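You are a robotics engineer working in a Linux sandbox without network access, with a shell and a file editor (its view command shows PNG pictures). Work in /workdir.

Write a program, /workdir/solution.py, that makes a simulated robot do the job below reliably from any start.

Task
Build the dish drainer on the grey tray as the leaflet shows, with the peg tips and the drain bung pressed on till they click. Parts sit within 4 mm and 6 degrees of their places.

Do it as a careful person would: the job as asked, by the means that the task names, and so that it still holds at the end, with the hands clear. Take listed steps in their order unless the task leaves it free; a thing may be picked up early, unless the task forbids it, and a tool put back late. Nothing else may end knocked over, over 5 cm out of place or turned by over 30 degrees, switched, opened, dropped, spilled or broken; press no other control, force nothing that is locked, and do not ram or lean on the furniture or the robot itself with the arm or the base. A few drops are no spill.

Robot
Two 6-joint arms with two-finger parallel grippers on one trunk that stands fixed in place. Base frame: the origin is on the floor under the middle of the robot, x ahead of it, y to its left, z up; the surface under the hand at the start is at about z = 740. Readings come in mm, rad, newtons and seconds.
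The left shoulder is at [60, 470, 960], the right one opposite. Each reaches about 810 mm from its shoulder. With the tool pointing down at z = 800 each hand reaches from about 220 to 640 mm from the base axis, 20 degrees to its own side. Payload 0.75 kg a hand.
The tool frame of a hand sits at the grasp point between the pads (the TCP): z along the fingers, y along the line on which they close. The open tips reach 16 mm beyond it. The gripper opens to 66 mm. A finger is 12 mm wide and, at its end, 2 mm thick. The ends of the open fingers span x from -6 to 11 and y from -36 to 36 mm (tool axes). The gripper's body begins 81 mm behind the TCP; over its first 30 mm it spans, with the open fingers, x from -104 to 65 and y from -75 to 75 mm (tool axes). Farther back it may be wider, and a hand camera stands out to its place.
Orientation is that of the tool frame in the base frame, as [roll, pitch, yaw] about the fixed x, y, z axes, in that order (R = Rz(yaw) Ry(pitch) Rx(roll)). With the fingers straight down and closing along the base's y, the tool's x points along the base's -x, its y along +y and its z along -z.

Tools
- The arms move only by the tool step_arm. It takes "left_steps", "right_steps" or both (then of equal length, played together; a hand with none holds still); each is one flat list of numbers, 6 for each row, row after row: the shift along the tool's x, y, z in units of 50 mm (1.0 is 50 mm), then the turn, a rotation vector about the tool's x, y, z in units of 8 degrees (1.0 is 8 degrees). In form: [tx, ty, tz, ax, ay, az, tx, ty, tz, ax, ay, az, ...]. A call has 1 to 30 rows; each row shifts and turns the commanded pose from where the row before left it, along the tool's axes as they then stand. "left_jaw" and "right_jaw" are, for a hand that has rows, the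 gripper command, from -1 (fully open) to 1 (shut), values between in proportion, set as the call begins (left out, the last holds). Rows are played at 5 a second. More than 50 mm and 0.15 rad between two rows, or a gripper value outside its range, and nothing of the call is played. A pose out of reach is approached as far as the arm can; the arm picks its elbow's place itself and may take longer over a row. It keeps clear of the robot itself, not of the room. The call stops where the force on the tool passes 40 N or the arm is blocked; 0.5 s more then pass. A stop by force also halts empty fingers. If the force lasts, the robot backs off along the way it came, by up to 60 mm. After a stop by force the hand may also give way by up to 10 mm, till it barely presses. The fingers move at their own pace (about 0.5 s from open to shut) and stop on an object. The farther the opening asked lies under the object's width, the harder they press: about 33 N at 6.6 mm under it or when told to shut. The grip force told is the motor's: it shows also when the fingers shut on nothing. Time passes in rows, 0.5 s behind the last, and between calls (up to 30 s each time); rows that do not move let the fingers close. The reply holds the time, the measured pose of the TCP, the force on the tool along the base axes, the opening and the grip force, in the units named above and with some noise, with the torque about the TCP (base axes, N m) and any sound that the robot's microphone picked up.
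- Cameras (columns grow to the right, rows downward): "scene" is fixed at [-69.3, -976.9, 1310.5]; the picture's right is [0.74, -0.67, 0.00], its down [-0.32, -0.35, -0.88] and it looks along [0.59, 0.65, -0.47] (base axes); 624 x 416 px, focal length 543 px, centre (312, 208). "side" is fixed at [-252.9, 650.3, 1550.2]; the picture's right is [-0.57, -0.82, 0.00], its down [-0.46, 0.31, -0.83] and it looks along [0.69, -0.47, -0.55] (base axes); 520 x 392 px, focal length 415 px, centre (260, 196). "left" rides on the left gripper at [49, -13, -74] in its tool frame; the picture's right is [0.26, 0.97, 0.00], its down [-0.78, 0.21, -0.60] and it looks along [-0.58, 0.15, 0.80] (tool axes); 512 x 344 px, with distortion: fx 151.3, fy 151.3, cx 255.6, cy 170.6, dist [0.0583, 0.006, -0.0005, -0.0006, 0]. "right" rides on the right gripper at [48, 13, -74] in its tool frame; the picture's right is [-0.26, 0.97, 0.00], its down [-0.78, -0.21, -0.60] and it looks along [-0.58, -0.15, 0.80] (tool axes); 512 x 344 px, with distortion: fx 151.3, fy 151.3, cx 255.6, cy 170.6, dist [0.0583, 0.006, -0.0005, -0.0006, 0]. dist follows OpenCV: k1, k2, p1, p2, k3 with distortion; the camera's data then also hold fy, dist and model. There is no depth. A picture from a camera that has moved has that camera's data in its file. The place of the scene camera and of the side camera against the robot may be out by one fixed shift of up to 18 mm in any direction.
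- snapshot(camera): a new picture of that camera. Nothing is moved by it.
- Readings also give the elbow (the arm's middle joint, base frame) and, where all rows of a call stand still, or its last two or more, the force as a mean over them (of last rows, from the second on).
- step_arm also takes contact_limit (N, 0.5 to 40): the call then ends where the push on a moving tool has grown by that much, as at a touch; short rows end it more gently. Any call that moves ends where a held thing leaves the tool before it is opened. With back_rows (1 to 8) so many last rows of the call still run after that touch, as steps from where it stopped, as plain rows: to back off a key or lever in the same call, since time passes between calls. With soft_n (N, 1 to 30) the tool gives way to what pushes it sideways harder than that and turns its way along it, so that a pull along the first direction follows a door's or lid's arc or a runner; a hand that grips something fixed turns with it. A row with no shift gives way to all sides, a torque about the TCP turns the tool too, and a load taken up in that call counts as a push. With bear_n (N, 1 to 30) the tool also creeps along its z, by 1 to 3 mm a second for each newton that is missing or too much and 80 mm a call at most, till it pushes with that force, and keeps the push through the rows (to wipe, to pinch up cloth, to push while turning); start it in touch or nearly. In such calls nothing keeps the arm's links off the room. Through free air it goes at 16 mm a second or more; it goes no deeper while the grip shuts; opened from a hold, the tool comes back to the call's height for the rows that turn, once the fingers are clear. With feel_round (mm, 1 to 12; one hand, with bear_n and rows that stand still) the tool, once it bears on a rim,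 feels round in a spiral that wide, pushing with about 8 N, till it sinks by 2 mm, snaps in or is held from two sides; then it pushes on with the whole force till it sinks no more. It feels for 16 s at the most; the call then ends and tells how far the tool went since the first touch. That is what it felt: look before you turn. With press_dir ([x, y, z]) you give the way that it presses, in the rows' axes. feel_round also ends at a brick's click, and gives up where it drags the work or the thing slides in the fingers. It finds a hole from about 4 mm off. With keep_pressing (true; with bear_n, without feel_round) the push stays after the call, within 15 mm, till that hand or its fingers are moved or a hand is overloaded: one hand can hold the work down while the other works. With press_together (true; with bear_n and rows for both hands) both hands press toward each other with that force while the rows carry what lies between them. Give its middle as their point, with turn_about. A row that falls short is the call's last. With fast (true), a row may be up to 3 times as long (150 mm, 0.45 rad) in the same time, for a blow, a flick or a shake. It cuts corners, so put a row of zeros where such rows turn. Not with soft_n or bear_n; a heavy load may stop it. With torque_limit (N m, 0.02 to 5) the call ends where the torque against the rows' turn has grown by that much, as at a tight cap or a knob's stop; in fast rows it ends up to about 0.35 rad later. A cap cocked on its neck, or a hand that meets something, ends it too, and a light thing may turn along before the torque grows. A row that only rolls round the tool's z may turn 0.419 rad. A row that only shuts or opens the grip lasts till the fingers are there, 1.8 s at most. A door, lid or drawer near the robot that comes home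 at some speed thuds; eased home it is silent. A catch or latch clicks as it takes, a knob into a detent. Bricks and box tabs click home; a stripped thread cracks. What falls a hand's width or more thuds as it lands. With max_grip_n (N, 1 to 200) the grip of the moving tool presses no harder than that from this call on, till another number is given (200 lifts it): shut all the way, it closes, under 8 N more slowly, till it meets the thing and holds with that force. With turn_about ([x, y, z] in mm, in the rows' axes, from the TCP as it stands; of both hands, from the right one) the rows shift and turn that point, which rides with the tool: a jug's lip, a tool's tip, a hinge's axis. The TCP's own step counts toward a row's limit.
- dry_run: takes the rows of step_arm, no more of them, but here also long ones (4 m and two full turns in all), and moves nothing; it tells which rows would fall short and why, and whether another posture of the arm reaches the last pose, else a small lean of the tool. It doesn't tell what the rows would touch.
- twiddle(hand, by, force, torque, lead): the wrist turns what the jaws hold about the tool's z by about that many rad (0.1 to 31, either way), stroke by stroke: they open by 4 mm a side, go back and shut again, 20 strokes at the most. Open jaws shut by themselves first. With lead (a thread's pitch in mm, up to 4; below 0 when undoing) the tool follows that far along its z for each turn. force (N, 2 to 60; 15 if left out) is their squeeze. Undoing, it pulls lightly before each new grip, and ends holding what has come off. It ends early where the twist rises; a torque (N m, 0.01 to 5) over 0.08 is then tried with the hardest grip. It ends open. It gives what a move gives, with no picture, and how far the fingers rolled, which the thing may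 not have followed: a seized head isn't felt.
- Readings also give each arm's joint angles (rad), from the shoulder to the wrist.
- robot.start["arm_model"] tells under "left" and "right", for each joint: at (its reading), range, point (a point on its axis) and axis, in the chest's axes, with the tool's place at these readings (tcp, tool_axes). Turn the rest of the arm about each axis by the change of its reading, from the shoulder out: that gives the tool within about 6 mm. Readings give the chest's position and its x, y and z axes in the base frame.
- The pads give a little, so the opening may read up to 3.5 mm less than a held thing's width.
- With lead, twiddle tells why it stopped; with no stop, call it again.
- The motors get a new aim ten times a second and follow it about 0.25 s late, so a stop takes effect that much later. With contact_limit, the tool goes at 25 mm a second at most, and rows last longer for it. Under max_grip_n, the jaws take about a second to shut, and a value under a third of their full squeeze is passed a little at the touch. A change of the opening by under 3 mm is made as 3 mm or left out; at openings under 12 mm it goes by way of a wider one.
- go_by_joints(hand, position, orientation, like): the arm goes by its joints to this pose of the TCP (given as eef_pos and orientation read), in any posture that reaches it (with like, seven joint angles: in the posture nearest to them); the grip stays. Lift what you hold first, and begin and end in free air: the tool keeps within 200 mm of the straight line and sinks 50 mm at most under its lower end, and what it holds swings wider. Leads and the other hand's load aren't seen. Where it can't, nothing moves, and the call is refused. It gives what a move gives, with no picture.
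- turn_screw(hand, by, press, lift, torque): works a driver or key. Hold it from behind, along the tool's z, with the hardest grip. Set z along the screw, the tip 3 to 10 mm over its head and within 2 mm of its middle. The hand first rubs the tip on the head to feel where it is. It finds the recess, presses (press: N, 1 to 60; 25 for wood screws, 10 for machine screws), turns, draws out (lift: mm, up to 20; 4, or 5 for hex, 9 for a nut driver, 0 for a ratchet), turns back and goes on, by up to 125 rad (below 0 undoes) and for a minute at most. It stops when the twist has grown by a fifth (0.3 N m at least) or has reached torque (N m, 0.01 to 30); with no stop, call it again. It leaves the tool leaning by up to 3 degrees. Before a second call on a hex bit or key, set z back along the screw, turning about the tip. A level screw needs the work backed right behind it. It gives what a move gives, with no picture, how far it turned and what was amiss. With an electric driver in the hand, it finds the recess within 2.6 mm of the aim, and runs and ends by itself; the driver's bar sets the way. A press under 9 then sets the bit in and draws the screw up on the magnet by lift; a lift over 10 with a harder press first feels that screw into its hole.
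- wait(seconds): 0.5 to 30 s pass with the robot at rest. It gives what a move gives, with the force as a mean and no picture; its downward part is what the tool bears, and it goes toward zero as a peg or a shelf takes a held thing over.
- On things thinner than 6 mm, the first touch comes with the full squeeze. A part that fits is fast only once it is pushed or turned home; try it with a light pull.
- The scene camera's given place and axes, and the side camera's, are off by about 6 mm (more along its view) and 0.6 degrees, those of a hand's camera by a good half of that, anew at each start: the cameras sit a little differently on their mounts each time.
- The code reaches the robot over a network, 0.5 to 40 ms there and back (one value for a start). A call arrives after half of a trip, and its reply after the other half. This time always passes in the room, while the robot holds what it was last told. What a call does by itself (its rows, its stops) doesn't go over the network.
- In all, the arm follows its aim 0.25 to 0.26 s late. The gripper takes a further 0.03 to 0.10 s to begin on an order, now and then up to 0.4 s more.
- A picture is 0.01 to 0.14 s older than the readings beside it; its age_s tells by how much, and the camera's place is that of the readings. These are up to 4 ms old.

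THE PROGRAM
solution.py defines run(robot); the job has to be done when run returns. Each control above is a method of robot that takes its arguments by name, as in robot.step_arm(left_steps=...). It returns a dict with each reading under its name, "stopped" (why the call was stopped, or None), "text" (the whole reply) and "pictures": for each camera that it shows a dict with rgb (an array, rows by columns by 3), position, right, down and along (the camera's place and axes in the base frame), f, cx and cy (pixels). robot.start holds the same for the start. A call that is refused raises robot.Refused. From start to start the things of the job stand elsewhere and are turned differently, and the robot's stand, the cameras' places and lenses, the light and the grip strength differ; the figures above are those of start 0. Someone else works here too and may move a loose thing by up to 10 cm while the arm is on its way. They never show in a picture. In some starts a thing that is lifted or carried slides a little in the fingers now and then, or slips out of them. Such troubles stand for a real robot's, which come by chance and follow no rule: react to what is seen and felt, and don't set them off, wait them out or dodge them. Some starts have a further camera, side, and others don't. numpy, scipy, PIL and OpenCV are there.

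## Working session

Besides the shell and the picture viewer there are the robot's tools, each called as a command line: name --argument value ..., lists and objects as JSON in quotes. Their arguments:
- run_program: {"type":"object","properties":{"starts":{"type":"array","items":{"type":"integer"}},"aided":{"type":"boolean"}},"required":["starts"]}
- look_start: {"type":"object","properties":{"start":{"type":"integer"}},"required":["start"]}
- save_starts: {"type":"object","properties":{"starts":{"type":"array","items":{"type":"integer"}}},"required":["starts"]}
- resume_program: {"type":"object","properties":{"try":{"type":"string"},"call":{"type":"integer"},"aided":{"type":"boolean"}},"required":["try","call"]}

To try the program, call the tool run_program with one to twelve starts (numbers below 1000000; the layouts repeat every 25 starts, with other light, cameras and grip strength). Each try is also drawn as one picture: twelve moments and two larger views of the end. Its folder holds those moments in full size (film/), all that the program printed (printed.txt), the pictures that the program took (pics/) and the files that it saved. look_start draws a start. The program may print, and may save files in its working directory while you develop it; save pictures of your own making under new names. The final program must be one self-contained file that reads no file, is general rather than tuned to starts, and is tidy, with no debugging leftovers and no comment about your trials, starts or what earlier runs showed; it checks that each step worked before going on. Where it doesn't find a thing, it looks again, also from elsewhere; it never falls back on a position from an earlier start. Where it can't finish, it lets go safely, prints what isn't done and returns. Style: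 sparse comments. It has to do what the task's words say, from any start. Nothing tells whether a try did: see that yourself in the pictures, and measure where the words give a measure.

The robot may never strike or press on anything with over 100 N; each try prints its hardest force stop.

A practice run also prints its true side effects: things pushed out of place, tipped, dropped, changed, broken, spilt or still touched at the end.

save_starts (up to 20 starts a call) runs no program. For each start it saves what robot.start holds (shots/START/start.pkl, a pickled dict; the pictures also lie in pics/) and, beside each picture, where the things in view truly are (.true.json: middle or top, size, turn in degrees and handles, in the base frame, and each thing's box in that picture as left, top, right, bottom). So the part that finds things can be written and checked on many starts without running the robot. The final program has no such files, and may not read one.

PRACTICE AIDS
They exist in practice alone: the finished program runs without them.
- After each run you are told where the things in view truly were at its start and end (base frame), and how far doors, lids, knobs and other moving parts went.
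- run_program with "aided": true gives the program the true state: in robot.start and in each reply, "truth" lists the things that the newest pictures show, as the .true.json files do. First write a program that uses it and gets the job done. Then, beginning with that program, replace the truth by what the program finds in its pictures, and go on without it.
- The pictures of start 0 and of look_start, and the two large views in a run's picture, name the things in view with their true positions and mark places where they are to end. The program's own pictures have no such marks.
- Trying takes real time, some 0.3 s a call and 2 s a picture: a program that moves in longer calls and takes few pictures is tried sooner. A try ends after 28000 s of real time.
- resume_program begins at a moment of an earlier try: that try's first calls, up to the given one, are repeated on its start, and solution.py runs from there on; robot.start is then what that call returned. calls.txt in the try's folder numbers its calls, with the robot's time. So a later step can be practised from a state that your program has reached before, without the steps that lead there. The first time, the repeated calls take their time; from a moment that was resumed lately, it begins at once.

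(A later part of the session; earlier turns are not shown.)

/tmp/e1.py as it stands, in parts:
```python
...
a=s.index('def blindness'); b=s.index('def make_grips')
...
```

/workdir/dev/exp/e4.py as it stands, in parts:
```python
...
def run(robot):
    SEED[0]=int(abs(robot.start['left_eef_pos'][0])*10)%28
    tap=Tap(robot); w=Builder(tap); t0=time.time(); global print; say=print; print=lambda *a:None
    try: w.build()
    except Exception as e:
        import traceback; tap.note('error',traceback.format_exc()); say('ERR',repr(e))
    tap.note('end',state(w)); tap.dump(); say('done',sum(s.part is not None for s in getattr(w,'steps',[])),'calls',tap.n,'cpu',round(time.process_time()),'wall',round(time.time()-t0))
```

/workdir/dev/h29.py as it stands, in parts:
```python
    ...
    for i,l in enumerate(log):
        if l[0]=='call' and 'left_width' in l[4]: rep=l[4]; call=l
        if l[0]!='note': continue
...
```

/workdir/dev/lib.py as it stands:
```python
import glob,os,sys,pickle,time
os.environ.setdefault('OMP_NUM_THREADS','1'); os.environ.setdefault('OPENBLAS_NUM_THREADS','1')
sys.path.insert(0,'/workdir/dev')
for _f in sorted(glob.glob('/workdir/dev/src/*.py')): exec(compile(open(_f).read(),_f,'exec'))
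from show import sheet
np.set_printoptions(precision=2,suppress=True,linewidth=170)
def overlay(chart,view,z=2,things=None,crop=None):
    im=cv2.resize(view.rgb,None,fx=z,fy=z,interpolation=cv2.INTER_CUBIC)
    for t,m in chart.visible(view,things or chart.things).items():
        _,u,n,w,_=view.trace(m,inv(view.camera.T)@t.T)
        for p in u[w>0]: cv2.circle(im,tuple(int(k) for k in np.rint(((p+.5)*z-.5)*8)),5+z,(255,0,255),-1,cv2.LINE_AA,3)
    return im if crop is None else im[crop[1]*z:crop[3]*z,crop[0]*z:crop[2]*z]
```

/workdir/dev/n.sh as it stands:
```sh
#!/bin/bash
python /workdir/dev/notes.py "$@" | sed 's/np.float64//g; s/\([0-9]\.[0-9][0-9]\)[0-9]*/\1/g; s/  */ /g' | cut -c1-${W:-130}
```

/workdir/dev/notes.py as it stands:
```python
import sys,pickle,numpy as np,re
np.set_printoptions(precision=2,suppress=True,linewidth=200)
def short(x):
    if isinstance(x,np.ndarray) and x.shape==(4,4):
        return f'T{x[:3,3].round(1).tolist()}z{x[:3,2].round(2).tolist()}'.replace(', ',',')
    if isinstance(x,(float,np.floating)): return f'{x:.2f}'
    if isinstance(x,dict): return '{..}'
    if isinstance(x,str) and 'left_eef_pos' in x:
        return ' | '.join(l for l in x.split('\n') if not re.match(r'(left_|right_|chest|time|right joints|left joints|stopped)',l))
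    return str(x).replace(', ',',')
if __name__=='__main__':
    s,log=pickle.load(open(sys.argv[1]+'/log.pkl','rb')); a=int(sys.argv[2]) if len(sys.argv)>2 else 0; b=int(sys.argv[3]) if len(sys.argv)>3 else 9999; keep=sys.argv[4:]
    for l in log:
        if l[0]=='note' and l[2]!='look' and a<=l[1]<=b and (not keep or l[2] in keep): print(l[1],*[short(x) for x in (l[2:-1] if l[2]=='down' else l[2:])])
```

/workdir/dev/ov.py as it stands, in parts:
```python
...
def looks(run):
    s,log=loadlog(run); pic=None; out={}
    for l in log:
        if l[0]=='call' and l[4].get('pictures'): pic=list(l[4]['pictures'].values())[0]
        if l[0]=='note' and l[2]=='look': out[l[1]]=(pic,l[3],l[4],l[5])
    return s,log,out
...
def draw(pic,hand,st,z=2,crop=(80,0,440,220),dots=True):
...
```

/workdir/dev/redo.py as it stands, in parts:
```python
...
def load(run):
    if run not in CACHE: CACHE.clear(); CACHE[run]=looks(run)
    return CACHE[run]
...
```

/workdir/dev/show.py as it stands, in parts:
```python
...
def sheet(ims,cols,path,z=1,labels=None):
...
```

View /workdir/dev/v/a.png

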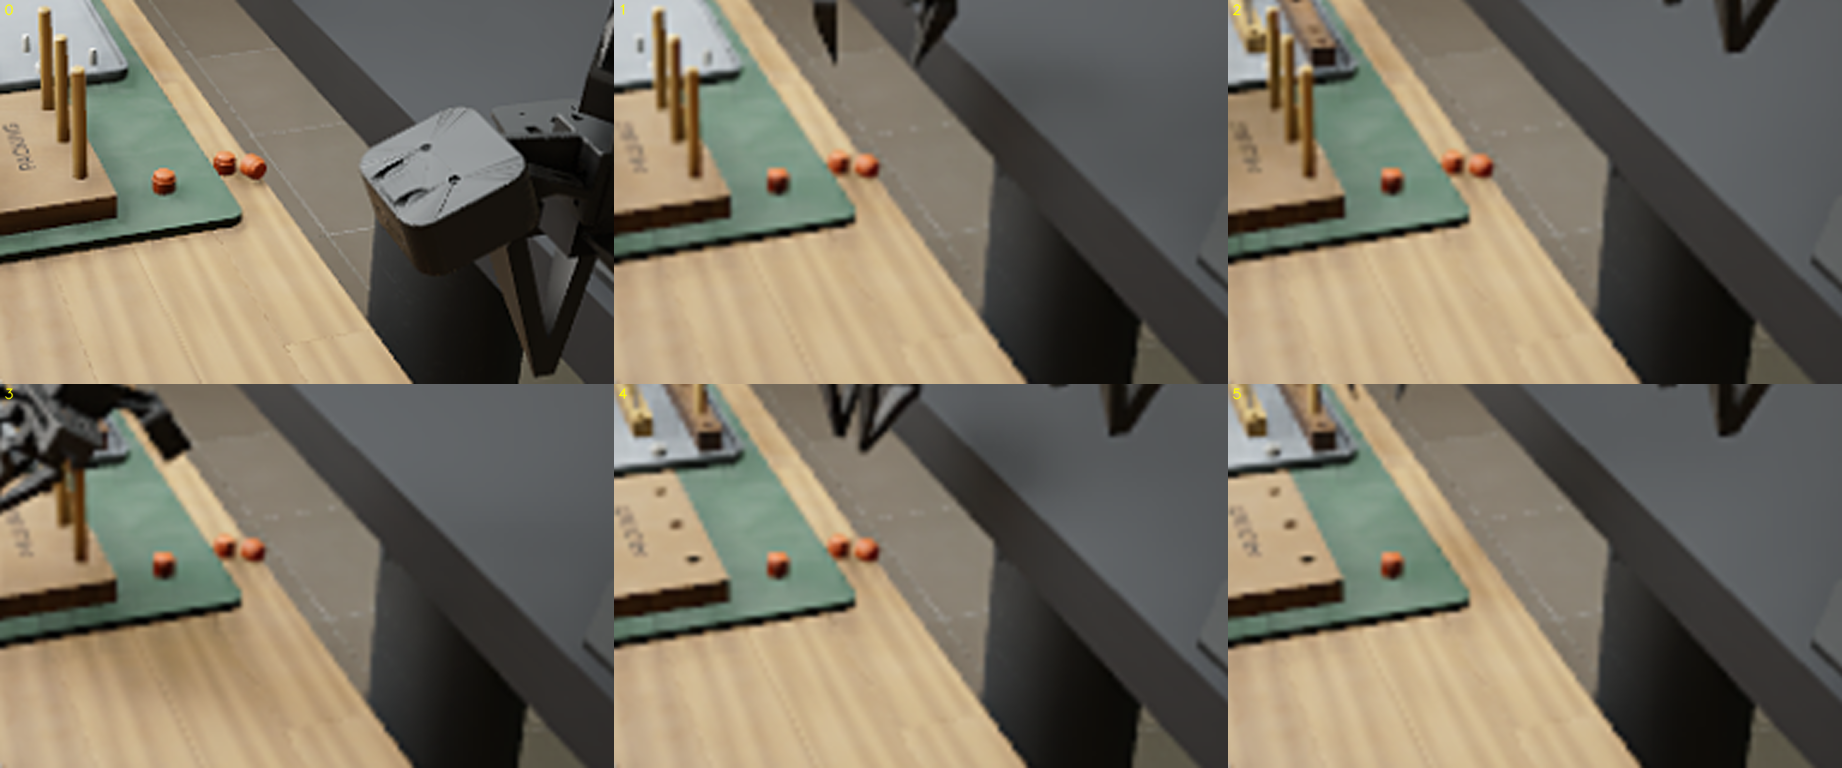

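```bash
cd /workdir; python - <<'E'
import sys; sys.path.insert(0,'dev')
from ov import *
s,log,L=looks('runs/017_start193'); print([k for k in L if 520<k<545])
for l in log:
    if l[0]=='call' and 520<l[1]<545 and 'left_width' in l[4]: print(l[1],l[2],round(l[4]['time']),np.round(l[4]['left_eef_pos']),l[4]['left_width'],l[4]['text'][-60:].replace('\n',' ') if 'heard' in l[4]['text'] else '')
    if l[0]=='note' and l[2]=='plan' and l[1]==521: print(l[4]['cost'],l[4]['tool'].round(2),l[4]['grip']['opening'])
ks=[k for k in L if 520<k<540]
sheet([draw(*L[k][:3],z=3,crop=(150,20,370,190),dots=d) for k in ks[:6] for d in (False,)],3,'dev/v/a.png',labels=ks)
E
```

```text
[521, 524, 526, 528, 534, 536, 539, 540]
6.016354308825752 [[ -0.93  -0.26   0.25 294.79]
 [ -0.25   0.97   0.06  86.2 ]
 [ -0.26  -0.    -0.97 764.35]
 [  0.     0.     0.     1.  ]] 33.0
522 step_arm 754 [ 296.  485. 1062.] 65.9 
523 step_arm 755 [ 296.  485. 1062.] 65.9 
525 step_arm 756 [ 296.  485. 1062.] 65.9 
527 step_arm 758 [ 296.  485. 1062.] 65.9 
529 go_by_joints 760 [ 296.  485. 1062.] 65.9 
530 go_by_joints 760 [ 296.  485. 1062.] 65.9 
531 go_by_joints 761 [ 296.  485. 1062.] 65.9 .0, 0.0, 0.0], [0.0, 1.0, 0.0], [0.0, 0.0, 1.0]] heard: thud
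532 step_arm 763 [ 296.  485. 1062.] 65.9 
533 step_arm 765 [ 296.  485. 1062.] 65.9 
535 step_arm 769 [ 296.  485. 1062.] 65.9 
537 step_arm 771 [ 296.  485. 1062.] 65.9 
538 step_arm 778 [296. -86. 923.] 65.9 
541 go_by_joints 780 [296. -86. 923.] 65.9 
542 step_arm 781 [296. -86. 923.] 65.9 
543 go_by_joints 782 [296. -86. 923.] 65.9 
544 go_by_joints 782 [296. -87. 923.] 65.9 
```

View /workdir/dev/v/a.png

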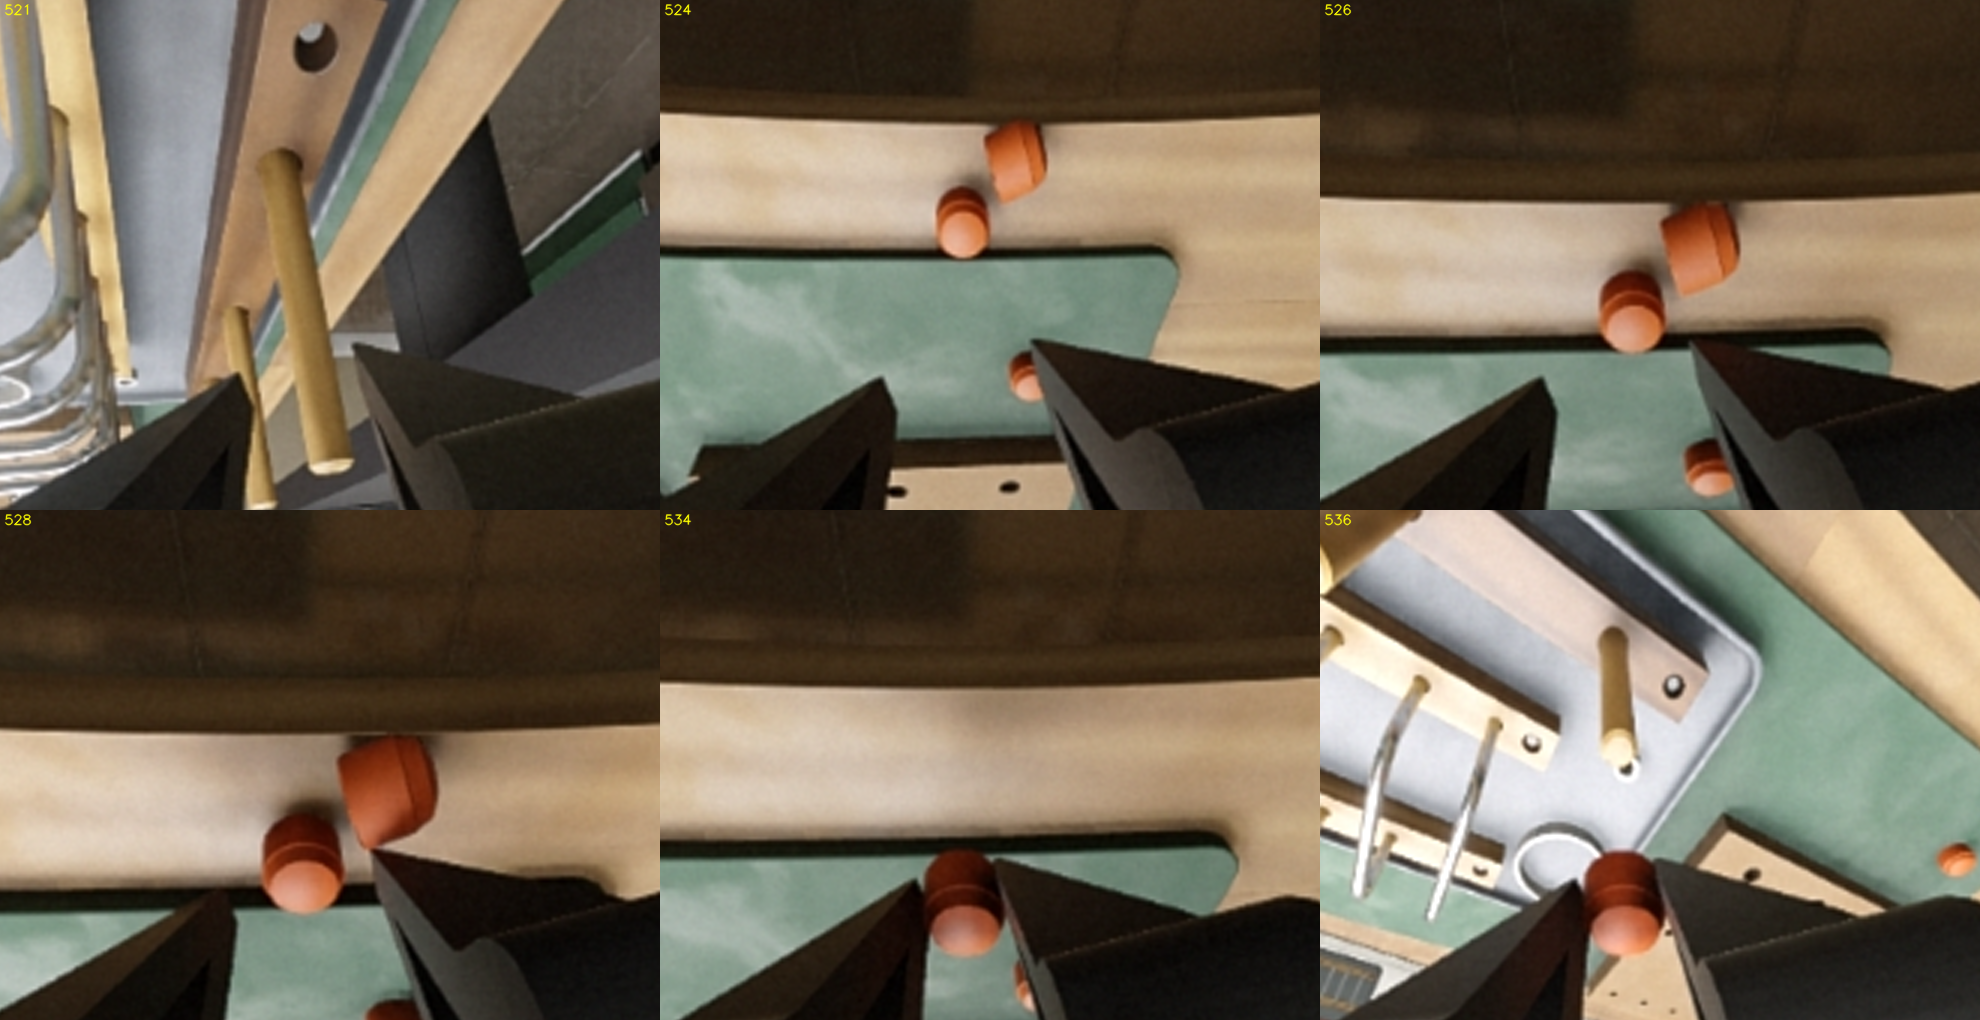

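```bash
cd /workdir; W=170 bash dev/n.sh runs/017_start176 930 1300 plan side near down push setback released find | cut -c1-120 | head -90
```

```text
936 near [0. 0.] [-0.24 -0.33 10.37] 0.77
937 down 5.80 [-0.41 -0.05 9.27] [-7.8 -4. 8. ]
943 near [0. 0.] [-0.3 -0. 10.73] 0.98
944 down 5.80 [-0.78 0.17 8.23] [-7.3 -3.7 6.7]
950 near [1.48 0.61] [ 1.24 0.6 10.67] 0.92
951 down 5.80 [1.6 0.76 8.69] [-2.3 -1.2 5.8]
957 near [-1.48 -0.61] [-1.53 -0.34 11.44] 1.04
958 down 5.80 [-1.8 -0.01 6.84] [ 1.9 -0.6 9.5]
959 down 2.80 [-1.41 0.32 6.73] [-0.5 -1.2 8.8]
960 push 6 [-1.32 0.37 6.6 ] [-7.9 -4.2 11.5] 11.50 
961 push 10 [-1.29 0.36 6.42] [-9.1 -4.2 17.8] 11.50 
962 push 14 [-1.07 0.43 6.28] [-3.5 -1.3 21.3] 11.50 
963 push 18 [-1.37 0.53 5.89] [-9.3 -3.4 22.2] 11.50 
964 push 22 [-1.69 0.91 4.28] [-11.5 -3.4 24.8] 11.80 
965 push 26 [-1.43 0.9 4.07] [-7.3 -1.8 28.5] 11.80 
966 push 30 [-1.21 0.89 3.79] [-9.9 -2.6 31.6] 11.70 
968 setback the bung did not click
970 plan bung {..}
980 near [0. 0.] [ 0.19 -0.5 2.31] 0.90
981 down -0.50 [-1.24 -0.51 -1.58] [-0.4 -0.4 2.4]
984 plan bung {..}
993 setback the grip missed the bung
1003 find bung 24 1.02 T[380.2,-432.8,747.9]z[0.01,-0.01,1.0] 3
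1007 find bung 24 1.04 T[379.5,-432.8,751.0]z[0.01,-0.04,1.0] 2
1007 plan bung {..}
1022 side 5.43 [280 12 290 305 65] 4.71
1039 near [0. 0.] [ 0.11 -0.47 11.18] 0.85
1040 down 5.80 [0.5 0.14 9.28] [-0.6 -0.5 5.7]
1046 near [0. 0.] [ 0.02 0.07 10.9 ] 0.91
1047 down 5.80 [-0.33 0.23 9.2 ] [-1.8 -1.3 6.2]
1059 near [1.55 0.4 ] [ 1.5 0.76 10.65] 0.90
1060 down 5.80 [0.51 0.95 6.43] [-3.3 -1.9 4.6]
1061 down 2.80 [0.69 1.05 6.33] [-5.8 -3. 7. ]
1062 push 6 [0.75 1.18 6.11] [ 1.5 0. 12.3] 11.20 
1063 push 10 [0.63 1.22 6. ] [ 7.8 3.5 16. ] 11.40 
1064 push 14 [-0.42 1.34 5.23] [ 8.3 4.3 19. ] 11.50 
1065 push 18 [-0.81 0.92 5.02] [-1.9 -0.3 18.6] 11.50 
1066 push 22 [-1.12 0.81 4.82] [-3.4 -0.1 23.5] 11.50 
1067 push 26 [-1.41 0.81 4.33] [ 6.8 4.9 29.9] 11.70 
1068 push 30 [-1.49 -0.09 4.04] [-1.2 0.8 29.1] 11.70 
1070 setback the bung did not click
1072 plan bung {..}
1082 near [0. 0.] [-0.42 -0.07 3.05] 0.94
1083 down -0.50 [-1.73 0.13 -1.48] [-0.3 -0.1 4.3]
1086 plan bung {..}
1101 side 5.39 [280 12 290 305 65] 5.00
1112 near [0. 0.] [-0.19 0.3 10.75] 0.75
1113 down 5.80 [-0.24 0.15 9.07] [-7.1 -3.6 7.2]
1125 near [0. 0.] [ 0.16 0.13 10.94] 0.71
1126 down 5.80 [ 0.3 0.29 10.75] [-4.8 -3.7 8.7]
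1138 near [1.56 0.33] [ 3.32 0.12 13.65] 0.87
1139 down 5.80 [ 3.6 0.32 13.46] [ 3.6 -1. 19.1]
1151 near [-1.56 -0.33] [-2.6 -0.21 9.61] 1.03
1152 down 5.80 [-2.48 -0.18 9.51] [-8.7 -5.6 10.7]
1160 near [0.49 1.52] [ 0.12 1.65 10.47] 0.98
1161 down 5.80 [0.72 2.27 9.36] [-0.5 -0.7 5.1]
1167 near [-0.49 -1.52] [-0.17 -1.47 10.84] 1.10
1168 down 5.80 [-0.1 -0.61 8.34] [ 5.5 1.5 13.6]
1172 setback the bung is held badly
1176 plan bung {..}
1185 near [0. 0.] [0.25 0.3 2.95] 0.91
1186 down -0.50 [-1.19 0.26 -0.61] [2.2 0.3 2.7]
1189 plan bung {..}
1204 side 5.20 [280 12 290 305 65] 5.46
1217 near [0. 0.] [ 0.34 0.28 11.04] 0.92
1218 down 5.80 [0.43 0.56 8.73] [ 1.2 -0.8 10.8]
1228 near [0. 0.] [ 0.35 0.27 10.49] 0.82
1229 down 5.80 [-0.12 0.61 8.86] [-2.4 -2.1 6.1]
1241 near [1.46 0.66] [ 0.93 0.69 10.68] 0.95
1242 down 5.80 [1.32 1.15 9.37] [-5.2 -2.9 8. ]
1248 near [-1.46 -0.66] [-1.49 -0.35 10.87] 0.88
1249 down 5.80 [-2.3 -0.12 8.45] [-1.9 -1.4 4.7]
1261 near [0.15 1.59] [ 0.29 2.1 11.69] 0.89
1262 down 5.80 [0.29 2.8 8.45] [-0.8 -0.9 6.9]
1270 near [-0.15 -1.59] [ 0.3 -1.6 11.36] 0.85
1271 down 5.80 [ 1.07 -1.26 7.55] [ 2.1 -0.9 2.8]
1272 down 2.80 [ 1.33 -1.07 6.54] [-1.3 -1.1 5.8]
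1273 down -0.50 [ 1.52 -0.92 5.65] [-0.3 -2. 7.9]
1274 push 6 [ 1.35 -0.88 5.26] [-6.1 -3. 9.1] 11.50 
1275 push 10 [ 1.46 -0.89 4.06] [-1. -0.3 11.6] 11.50 
1276 push 14 [ 0.65 -1.06 0.17] [ 6. 2.4 11.2] 11.50 heard: snap
1280 released bung [-0.14 -0.14 0.23] 1.06 36.68 True
1280 plan cup {..}
```

```bash
cd /workdir; W=120 bash dev/n.sh runs/017_start185 745 830 plan side near down push setback released find; echo; W=120 bash dev/n.sh runs/017_start194 775 870 plan side near down push setback released find; python - <<'E'
import pickle,glob
for r in ('185','199'):
    s,log=pickle.load(open(f'runs/017_start{r}/log.pkl','rb'))
    for l in log:
        if l[0]=='call' and l[4].get('stopped'): print(r,l[1],l[2],l[4]['stopped'],{k:(v if 'steps' not in k else len(v)//6) for k,v in l[3].items()},l[4]['right_eef_pos'],l[4]['right_ft_force'],l[4]['right_width'])
E
```

```text
750 side 14
764 near [0. 0.] [ 0.04 -0.18 12.3 ] 0.43
765 down 5.80 [-0.02 2.45 5.29] [3.1 0.3 9.1]
766 down 2.80 [-0.04 2.46 3.81] [-1.3 -1.2 13.1]
767 down -0.50 [0.17 2.53 3.51] [-4. -1.9 18.1]
768 push 6 [0.45 2.31 3.22] [ 1.6 -1.5 24.5] 11.60 
769 push 10 [0.46 2.27 3.16] [ 2.1 0.1 26.3] 11.60 
770 push 14 [0.54 2.18 2.96] [ 1.6 0.7 30.8] 11.60 
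771 push 18 [0.43 2.06 2.95] [ 4.5 1.8 31.1] 11.60 
772 push 22 [0.48 1.92 2.7 ] [ 3.8 2.3 35.7] 11.60 
773 push 26 [0.09 1.72 2.51] [ 8.5 3. 38.5] 11.60 
774 push 30 [-0.3 1.59 2.93] [-3.8 0.1 3.3] 11.60 stops so far: 1, the hardest at 45 N
776 setback the bung did not click
780 plan bung {..}
789 near [0. 0.] [-0.02 0.28 3.01] 0.71
790 down -0.50 [-1.21 0.7 -0.24] [-1. -0.8 6.2]
793 plan bung {..}
806 side 14
816 near [0. 0.] [-0.11 -0.24 11.43] 0.88
817 down 5.80 [0.16 0.72 5.89] [ 2.1 -0.2 3.3]
818 down 2.80 [0.14 0.67 4.79] [-1.1 -0.6 7.2]
819 down -0.50 [0.96 0.53 2.96] [ 1.1 -1. 9.1]
820 push 6 [0.65 0.43 2.45] [1.5 0.4 9.4] 11.60 stops so far: 1, the hardest at 45 N
821 push 10 [0.72 0.28 1.95] [ 6.1 -0.4 11.2] 11.60 stops so far: 1, the hardest at 45 N
822 push 14 [0.45 0.31 0.69] [ 4.7 0.5 15.1] 11.60 stops so far: 1, the hardest at 45 N
823 push 18 [0.44 0.32 0.18] [ 6.5 0.3 17.3] 11.60 stops so far: 1, the hardest at 45 N
824 push 22 [-0.68 -0.02 -2.88] [ 7.9 0. 22.7] 11.60 heard: snap | stops so far: 1, the hardest at 45 N
828 released bung [ 0.07 -0.07 0.1 ] 1.09 56.13 True
828 plan cup {..}

783 side 3.90 [300 26 230 325 45] 5.70
800 near [0. 0.] [ 0.69 -0.9 10.93] 1.10
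801 down 5.80 [-0.25 -0.81 7.15] [-1.1 -1.2 4.4]
802 down 2.80 [-0. -0.56 7.06] [-4.6 -4.7 7.6]
803 push 6 [ 0.35 -0.16 6.68] [ 5.7 3.4 12.1] 11.50 
804 push 10 [ 0.34 -0.07 6.6 ] [ 5.8 2.6 15.3] 11.50 
805 push 14 [0.58 0.02 6.4 ] [ 6.4 2.6 17.5] 11.50 
806 push 18 [0.58 0.02 6.3 ] [ 7.7 4. 21.8] 11.50 
807 push 22 [ 0.48 -0.17 6.19] [ 7.7 5. 24.6] 11.50 
808 push 26 [ 0.71 -0.22 5.76] [ 4.2 0.8 29. ] 11.50 
809 push 30 [ 0.72 -0.33 5.64] [ 9.4 5.7 31.9] 11.50 
811 setback the bung did not click
815 plan bung {..}
826 near [0. 0.] [ 0.37 -0.07 2.35] 0.99
827 down -0.50 [-1. 0.53 -0.66] [ 2.2 -0.2 2.8]
830 plan bung {..}
844 side 4.21 [300 26 230 325 45] 4.10
855 near [0. 0.] [-0.29 0.3 10.96] 0.88
856 down 5.80 [-1.06 0.16 7.37] [-4.6 -3.4 5.5]
857 down 2.80 [-0.94 1.25 6.18] [-0.6 -1.1 6.1]
858 down -0.50 [-0.71 1.85 5.12] [-4. -2.9 8.5]
859 push 6 [-0.71 1.58 4.42] [-5.2 -4.2 9. ] 11.50 
860 push 10 [-0.98 1.39 3.33] [ 3.2 2.8 13. ] 11.50 
861 push 14 [-0.8 1.67 2.35] [ 4.2 4.2 16.9] 11.50 
862 push 18 [-1.35 0.86 -1.56] [ 1.9 1.5 16.4] 11.50 heard: snap
866 released bung [-0.06 0.07 0.1 ] 1.09 39.62 True
866 plan cup {..}
185 745 step_arm stopped in row 1 (right hand): the held thing left the tool; the commanded pose is now the measured one {'right_steps': 1, 'max_grip_n': 7, 'right_jaw': 1.0} [299.3, -595.7, 772.3] [-1.2, 0.6, 2.7] 10.7
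185 774 go_by_joints stopped (right hand): the force on the tool passed its limit at 45 N (the readings are from after the stop); the commanded pose is now the measured one {'hand': 'right', 'position': [484.43393210029313, -395.9188969204249, 755.1435159327616], 'orientation': [-3.0317886221672574, -0.32577208178343375, 1.4668008819230534], 'like': [0.019531340110811632, 0.6640327882677863, 0.0, 1.7118025248956286, 0.4380420229961074, 0.8884387512890372, 1.3765601423621854]} [509.2, -384.9, 793.0] [-3.8, 0.1, 3.3] 11.6
199 68 go_by_joints stopped (right hand): the force on the tool passed its limit at 48 N (the readings are from after the stop); the commanded pose is now the measured one {'hand': 'right', 'position': [274.96661378780817, -569.9228615741473, 757.4745419095522], 'orientation': [3.1164178584348585, 0.27543401548132285, -1.5779542091213046], 'like': [-0.6123483463965959, 0.32138248575522865, 0.0, 2.4193867683187347, 0.37170589594493797, 0.614042333502996, -2.50705351848682]} [280.4, -577.6, 767.5] [-4.4, -0.9, 11.6] 34.5
```

```bash
cd /workdir && wc -l dev/src/*
```

```text
    84 dev/src/a_math.py
   243 dev/src/b_shapes.py
   383 dev/src/c_vision.py
    80 dev/src/d_links.py
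   102 dev/src/e_find.py
   175 dev/src/f_arm.py
    31 dev/src/g_solid.py
   217 dev/src/h_world.py
   351 dev/src/i_plan.py
   229 dev/src/j_moves.py
   479 dev/src/k_job.py
  2374 total
```

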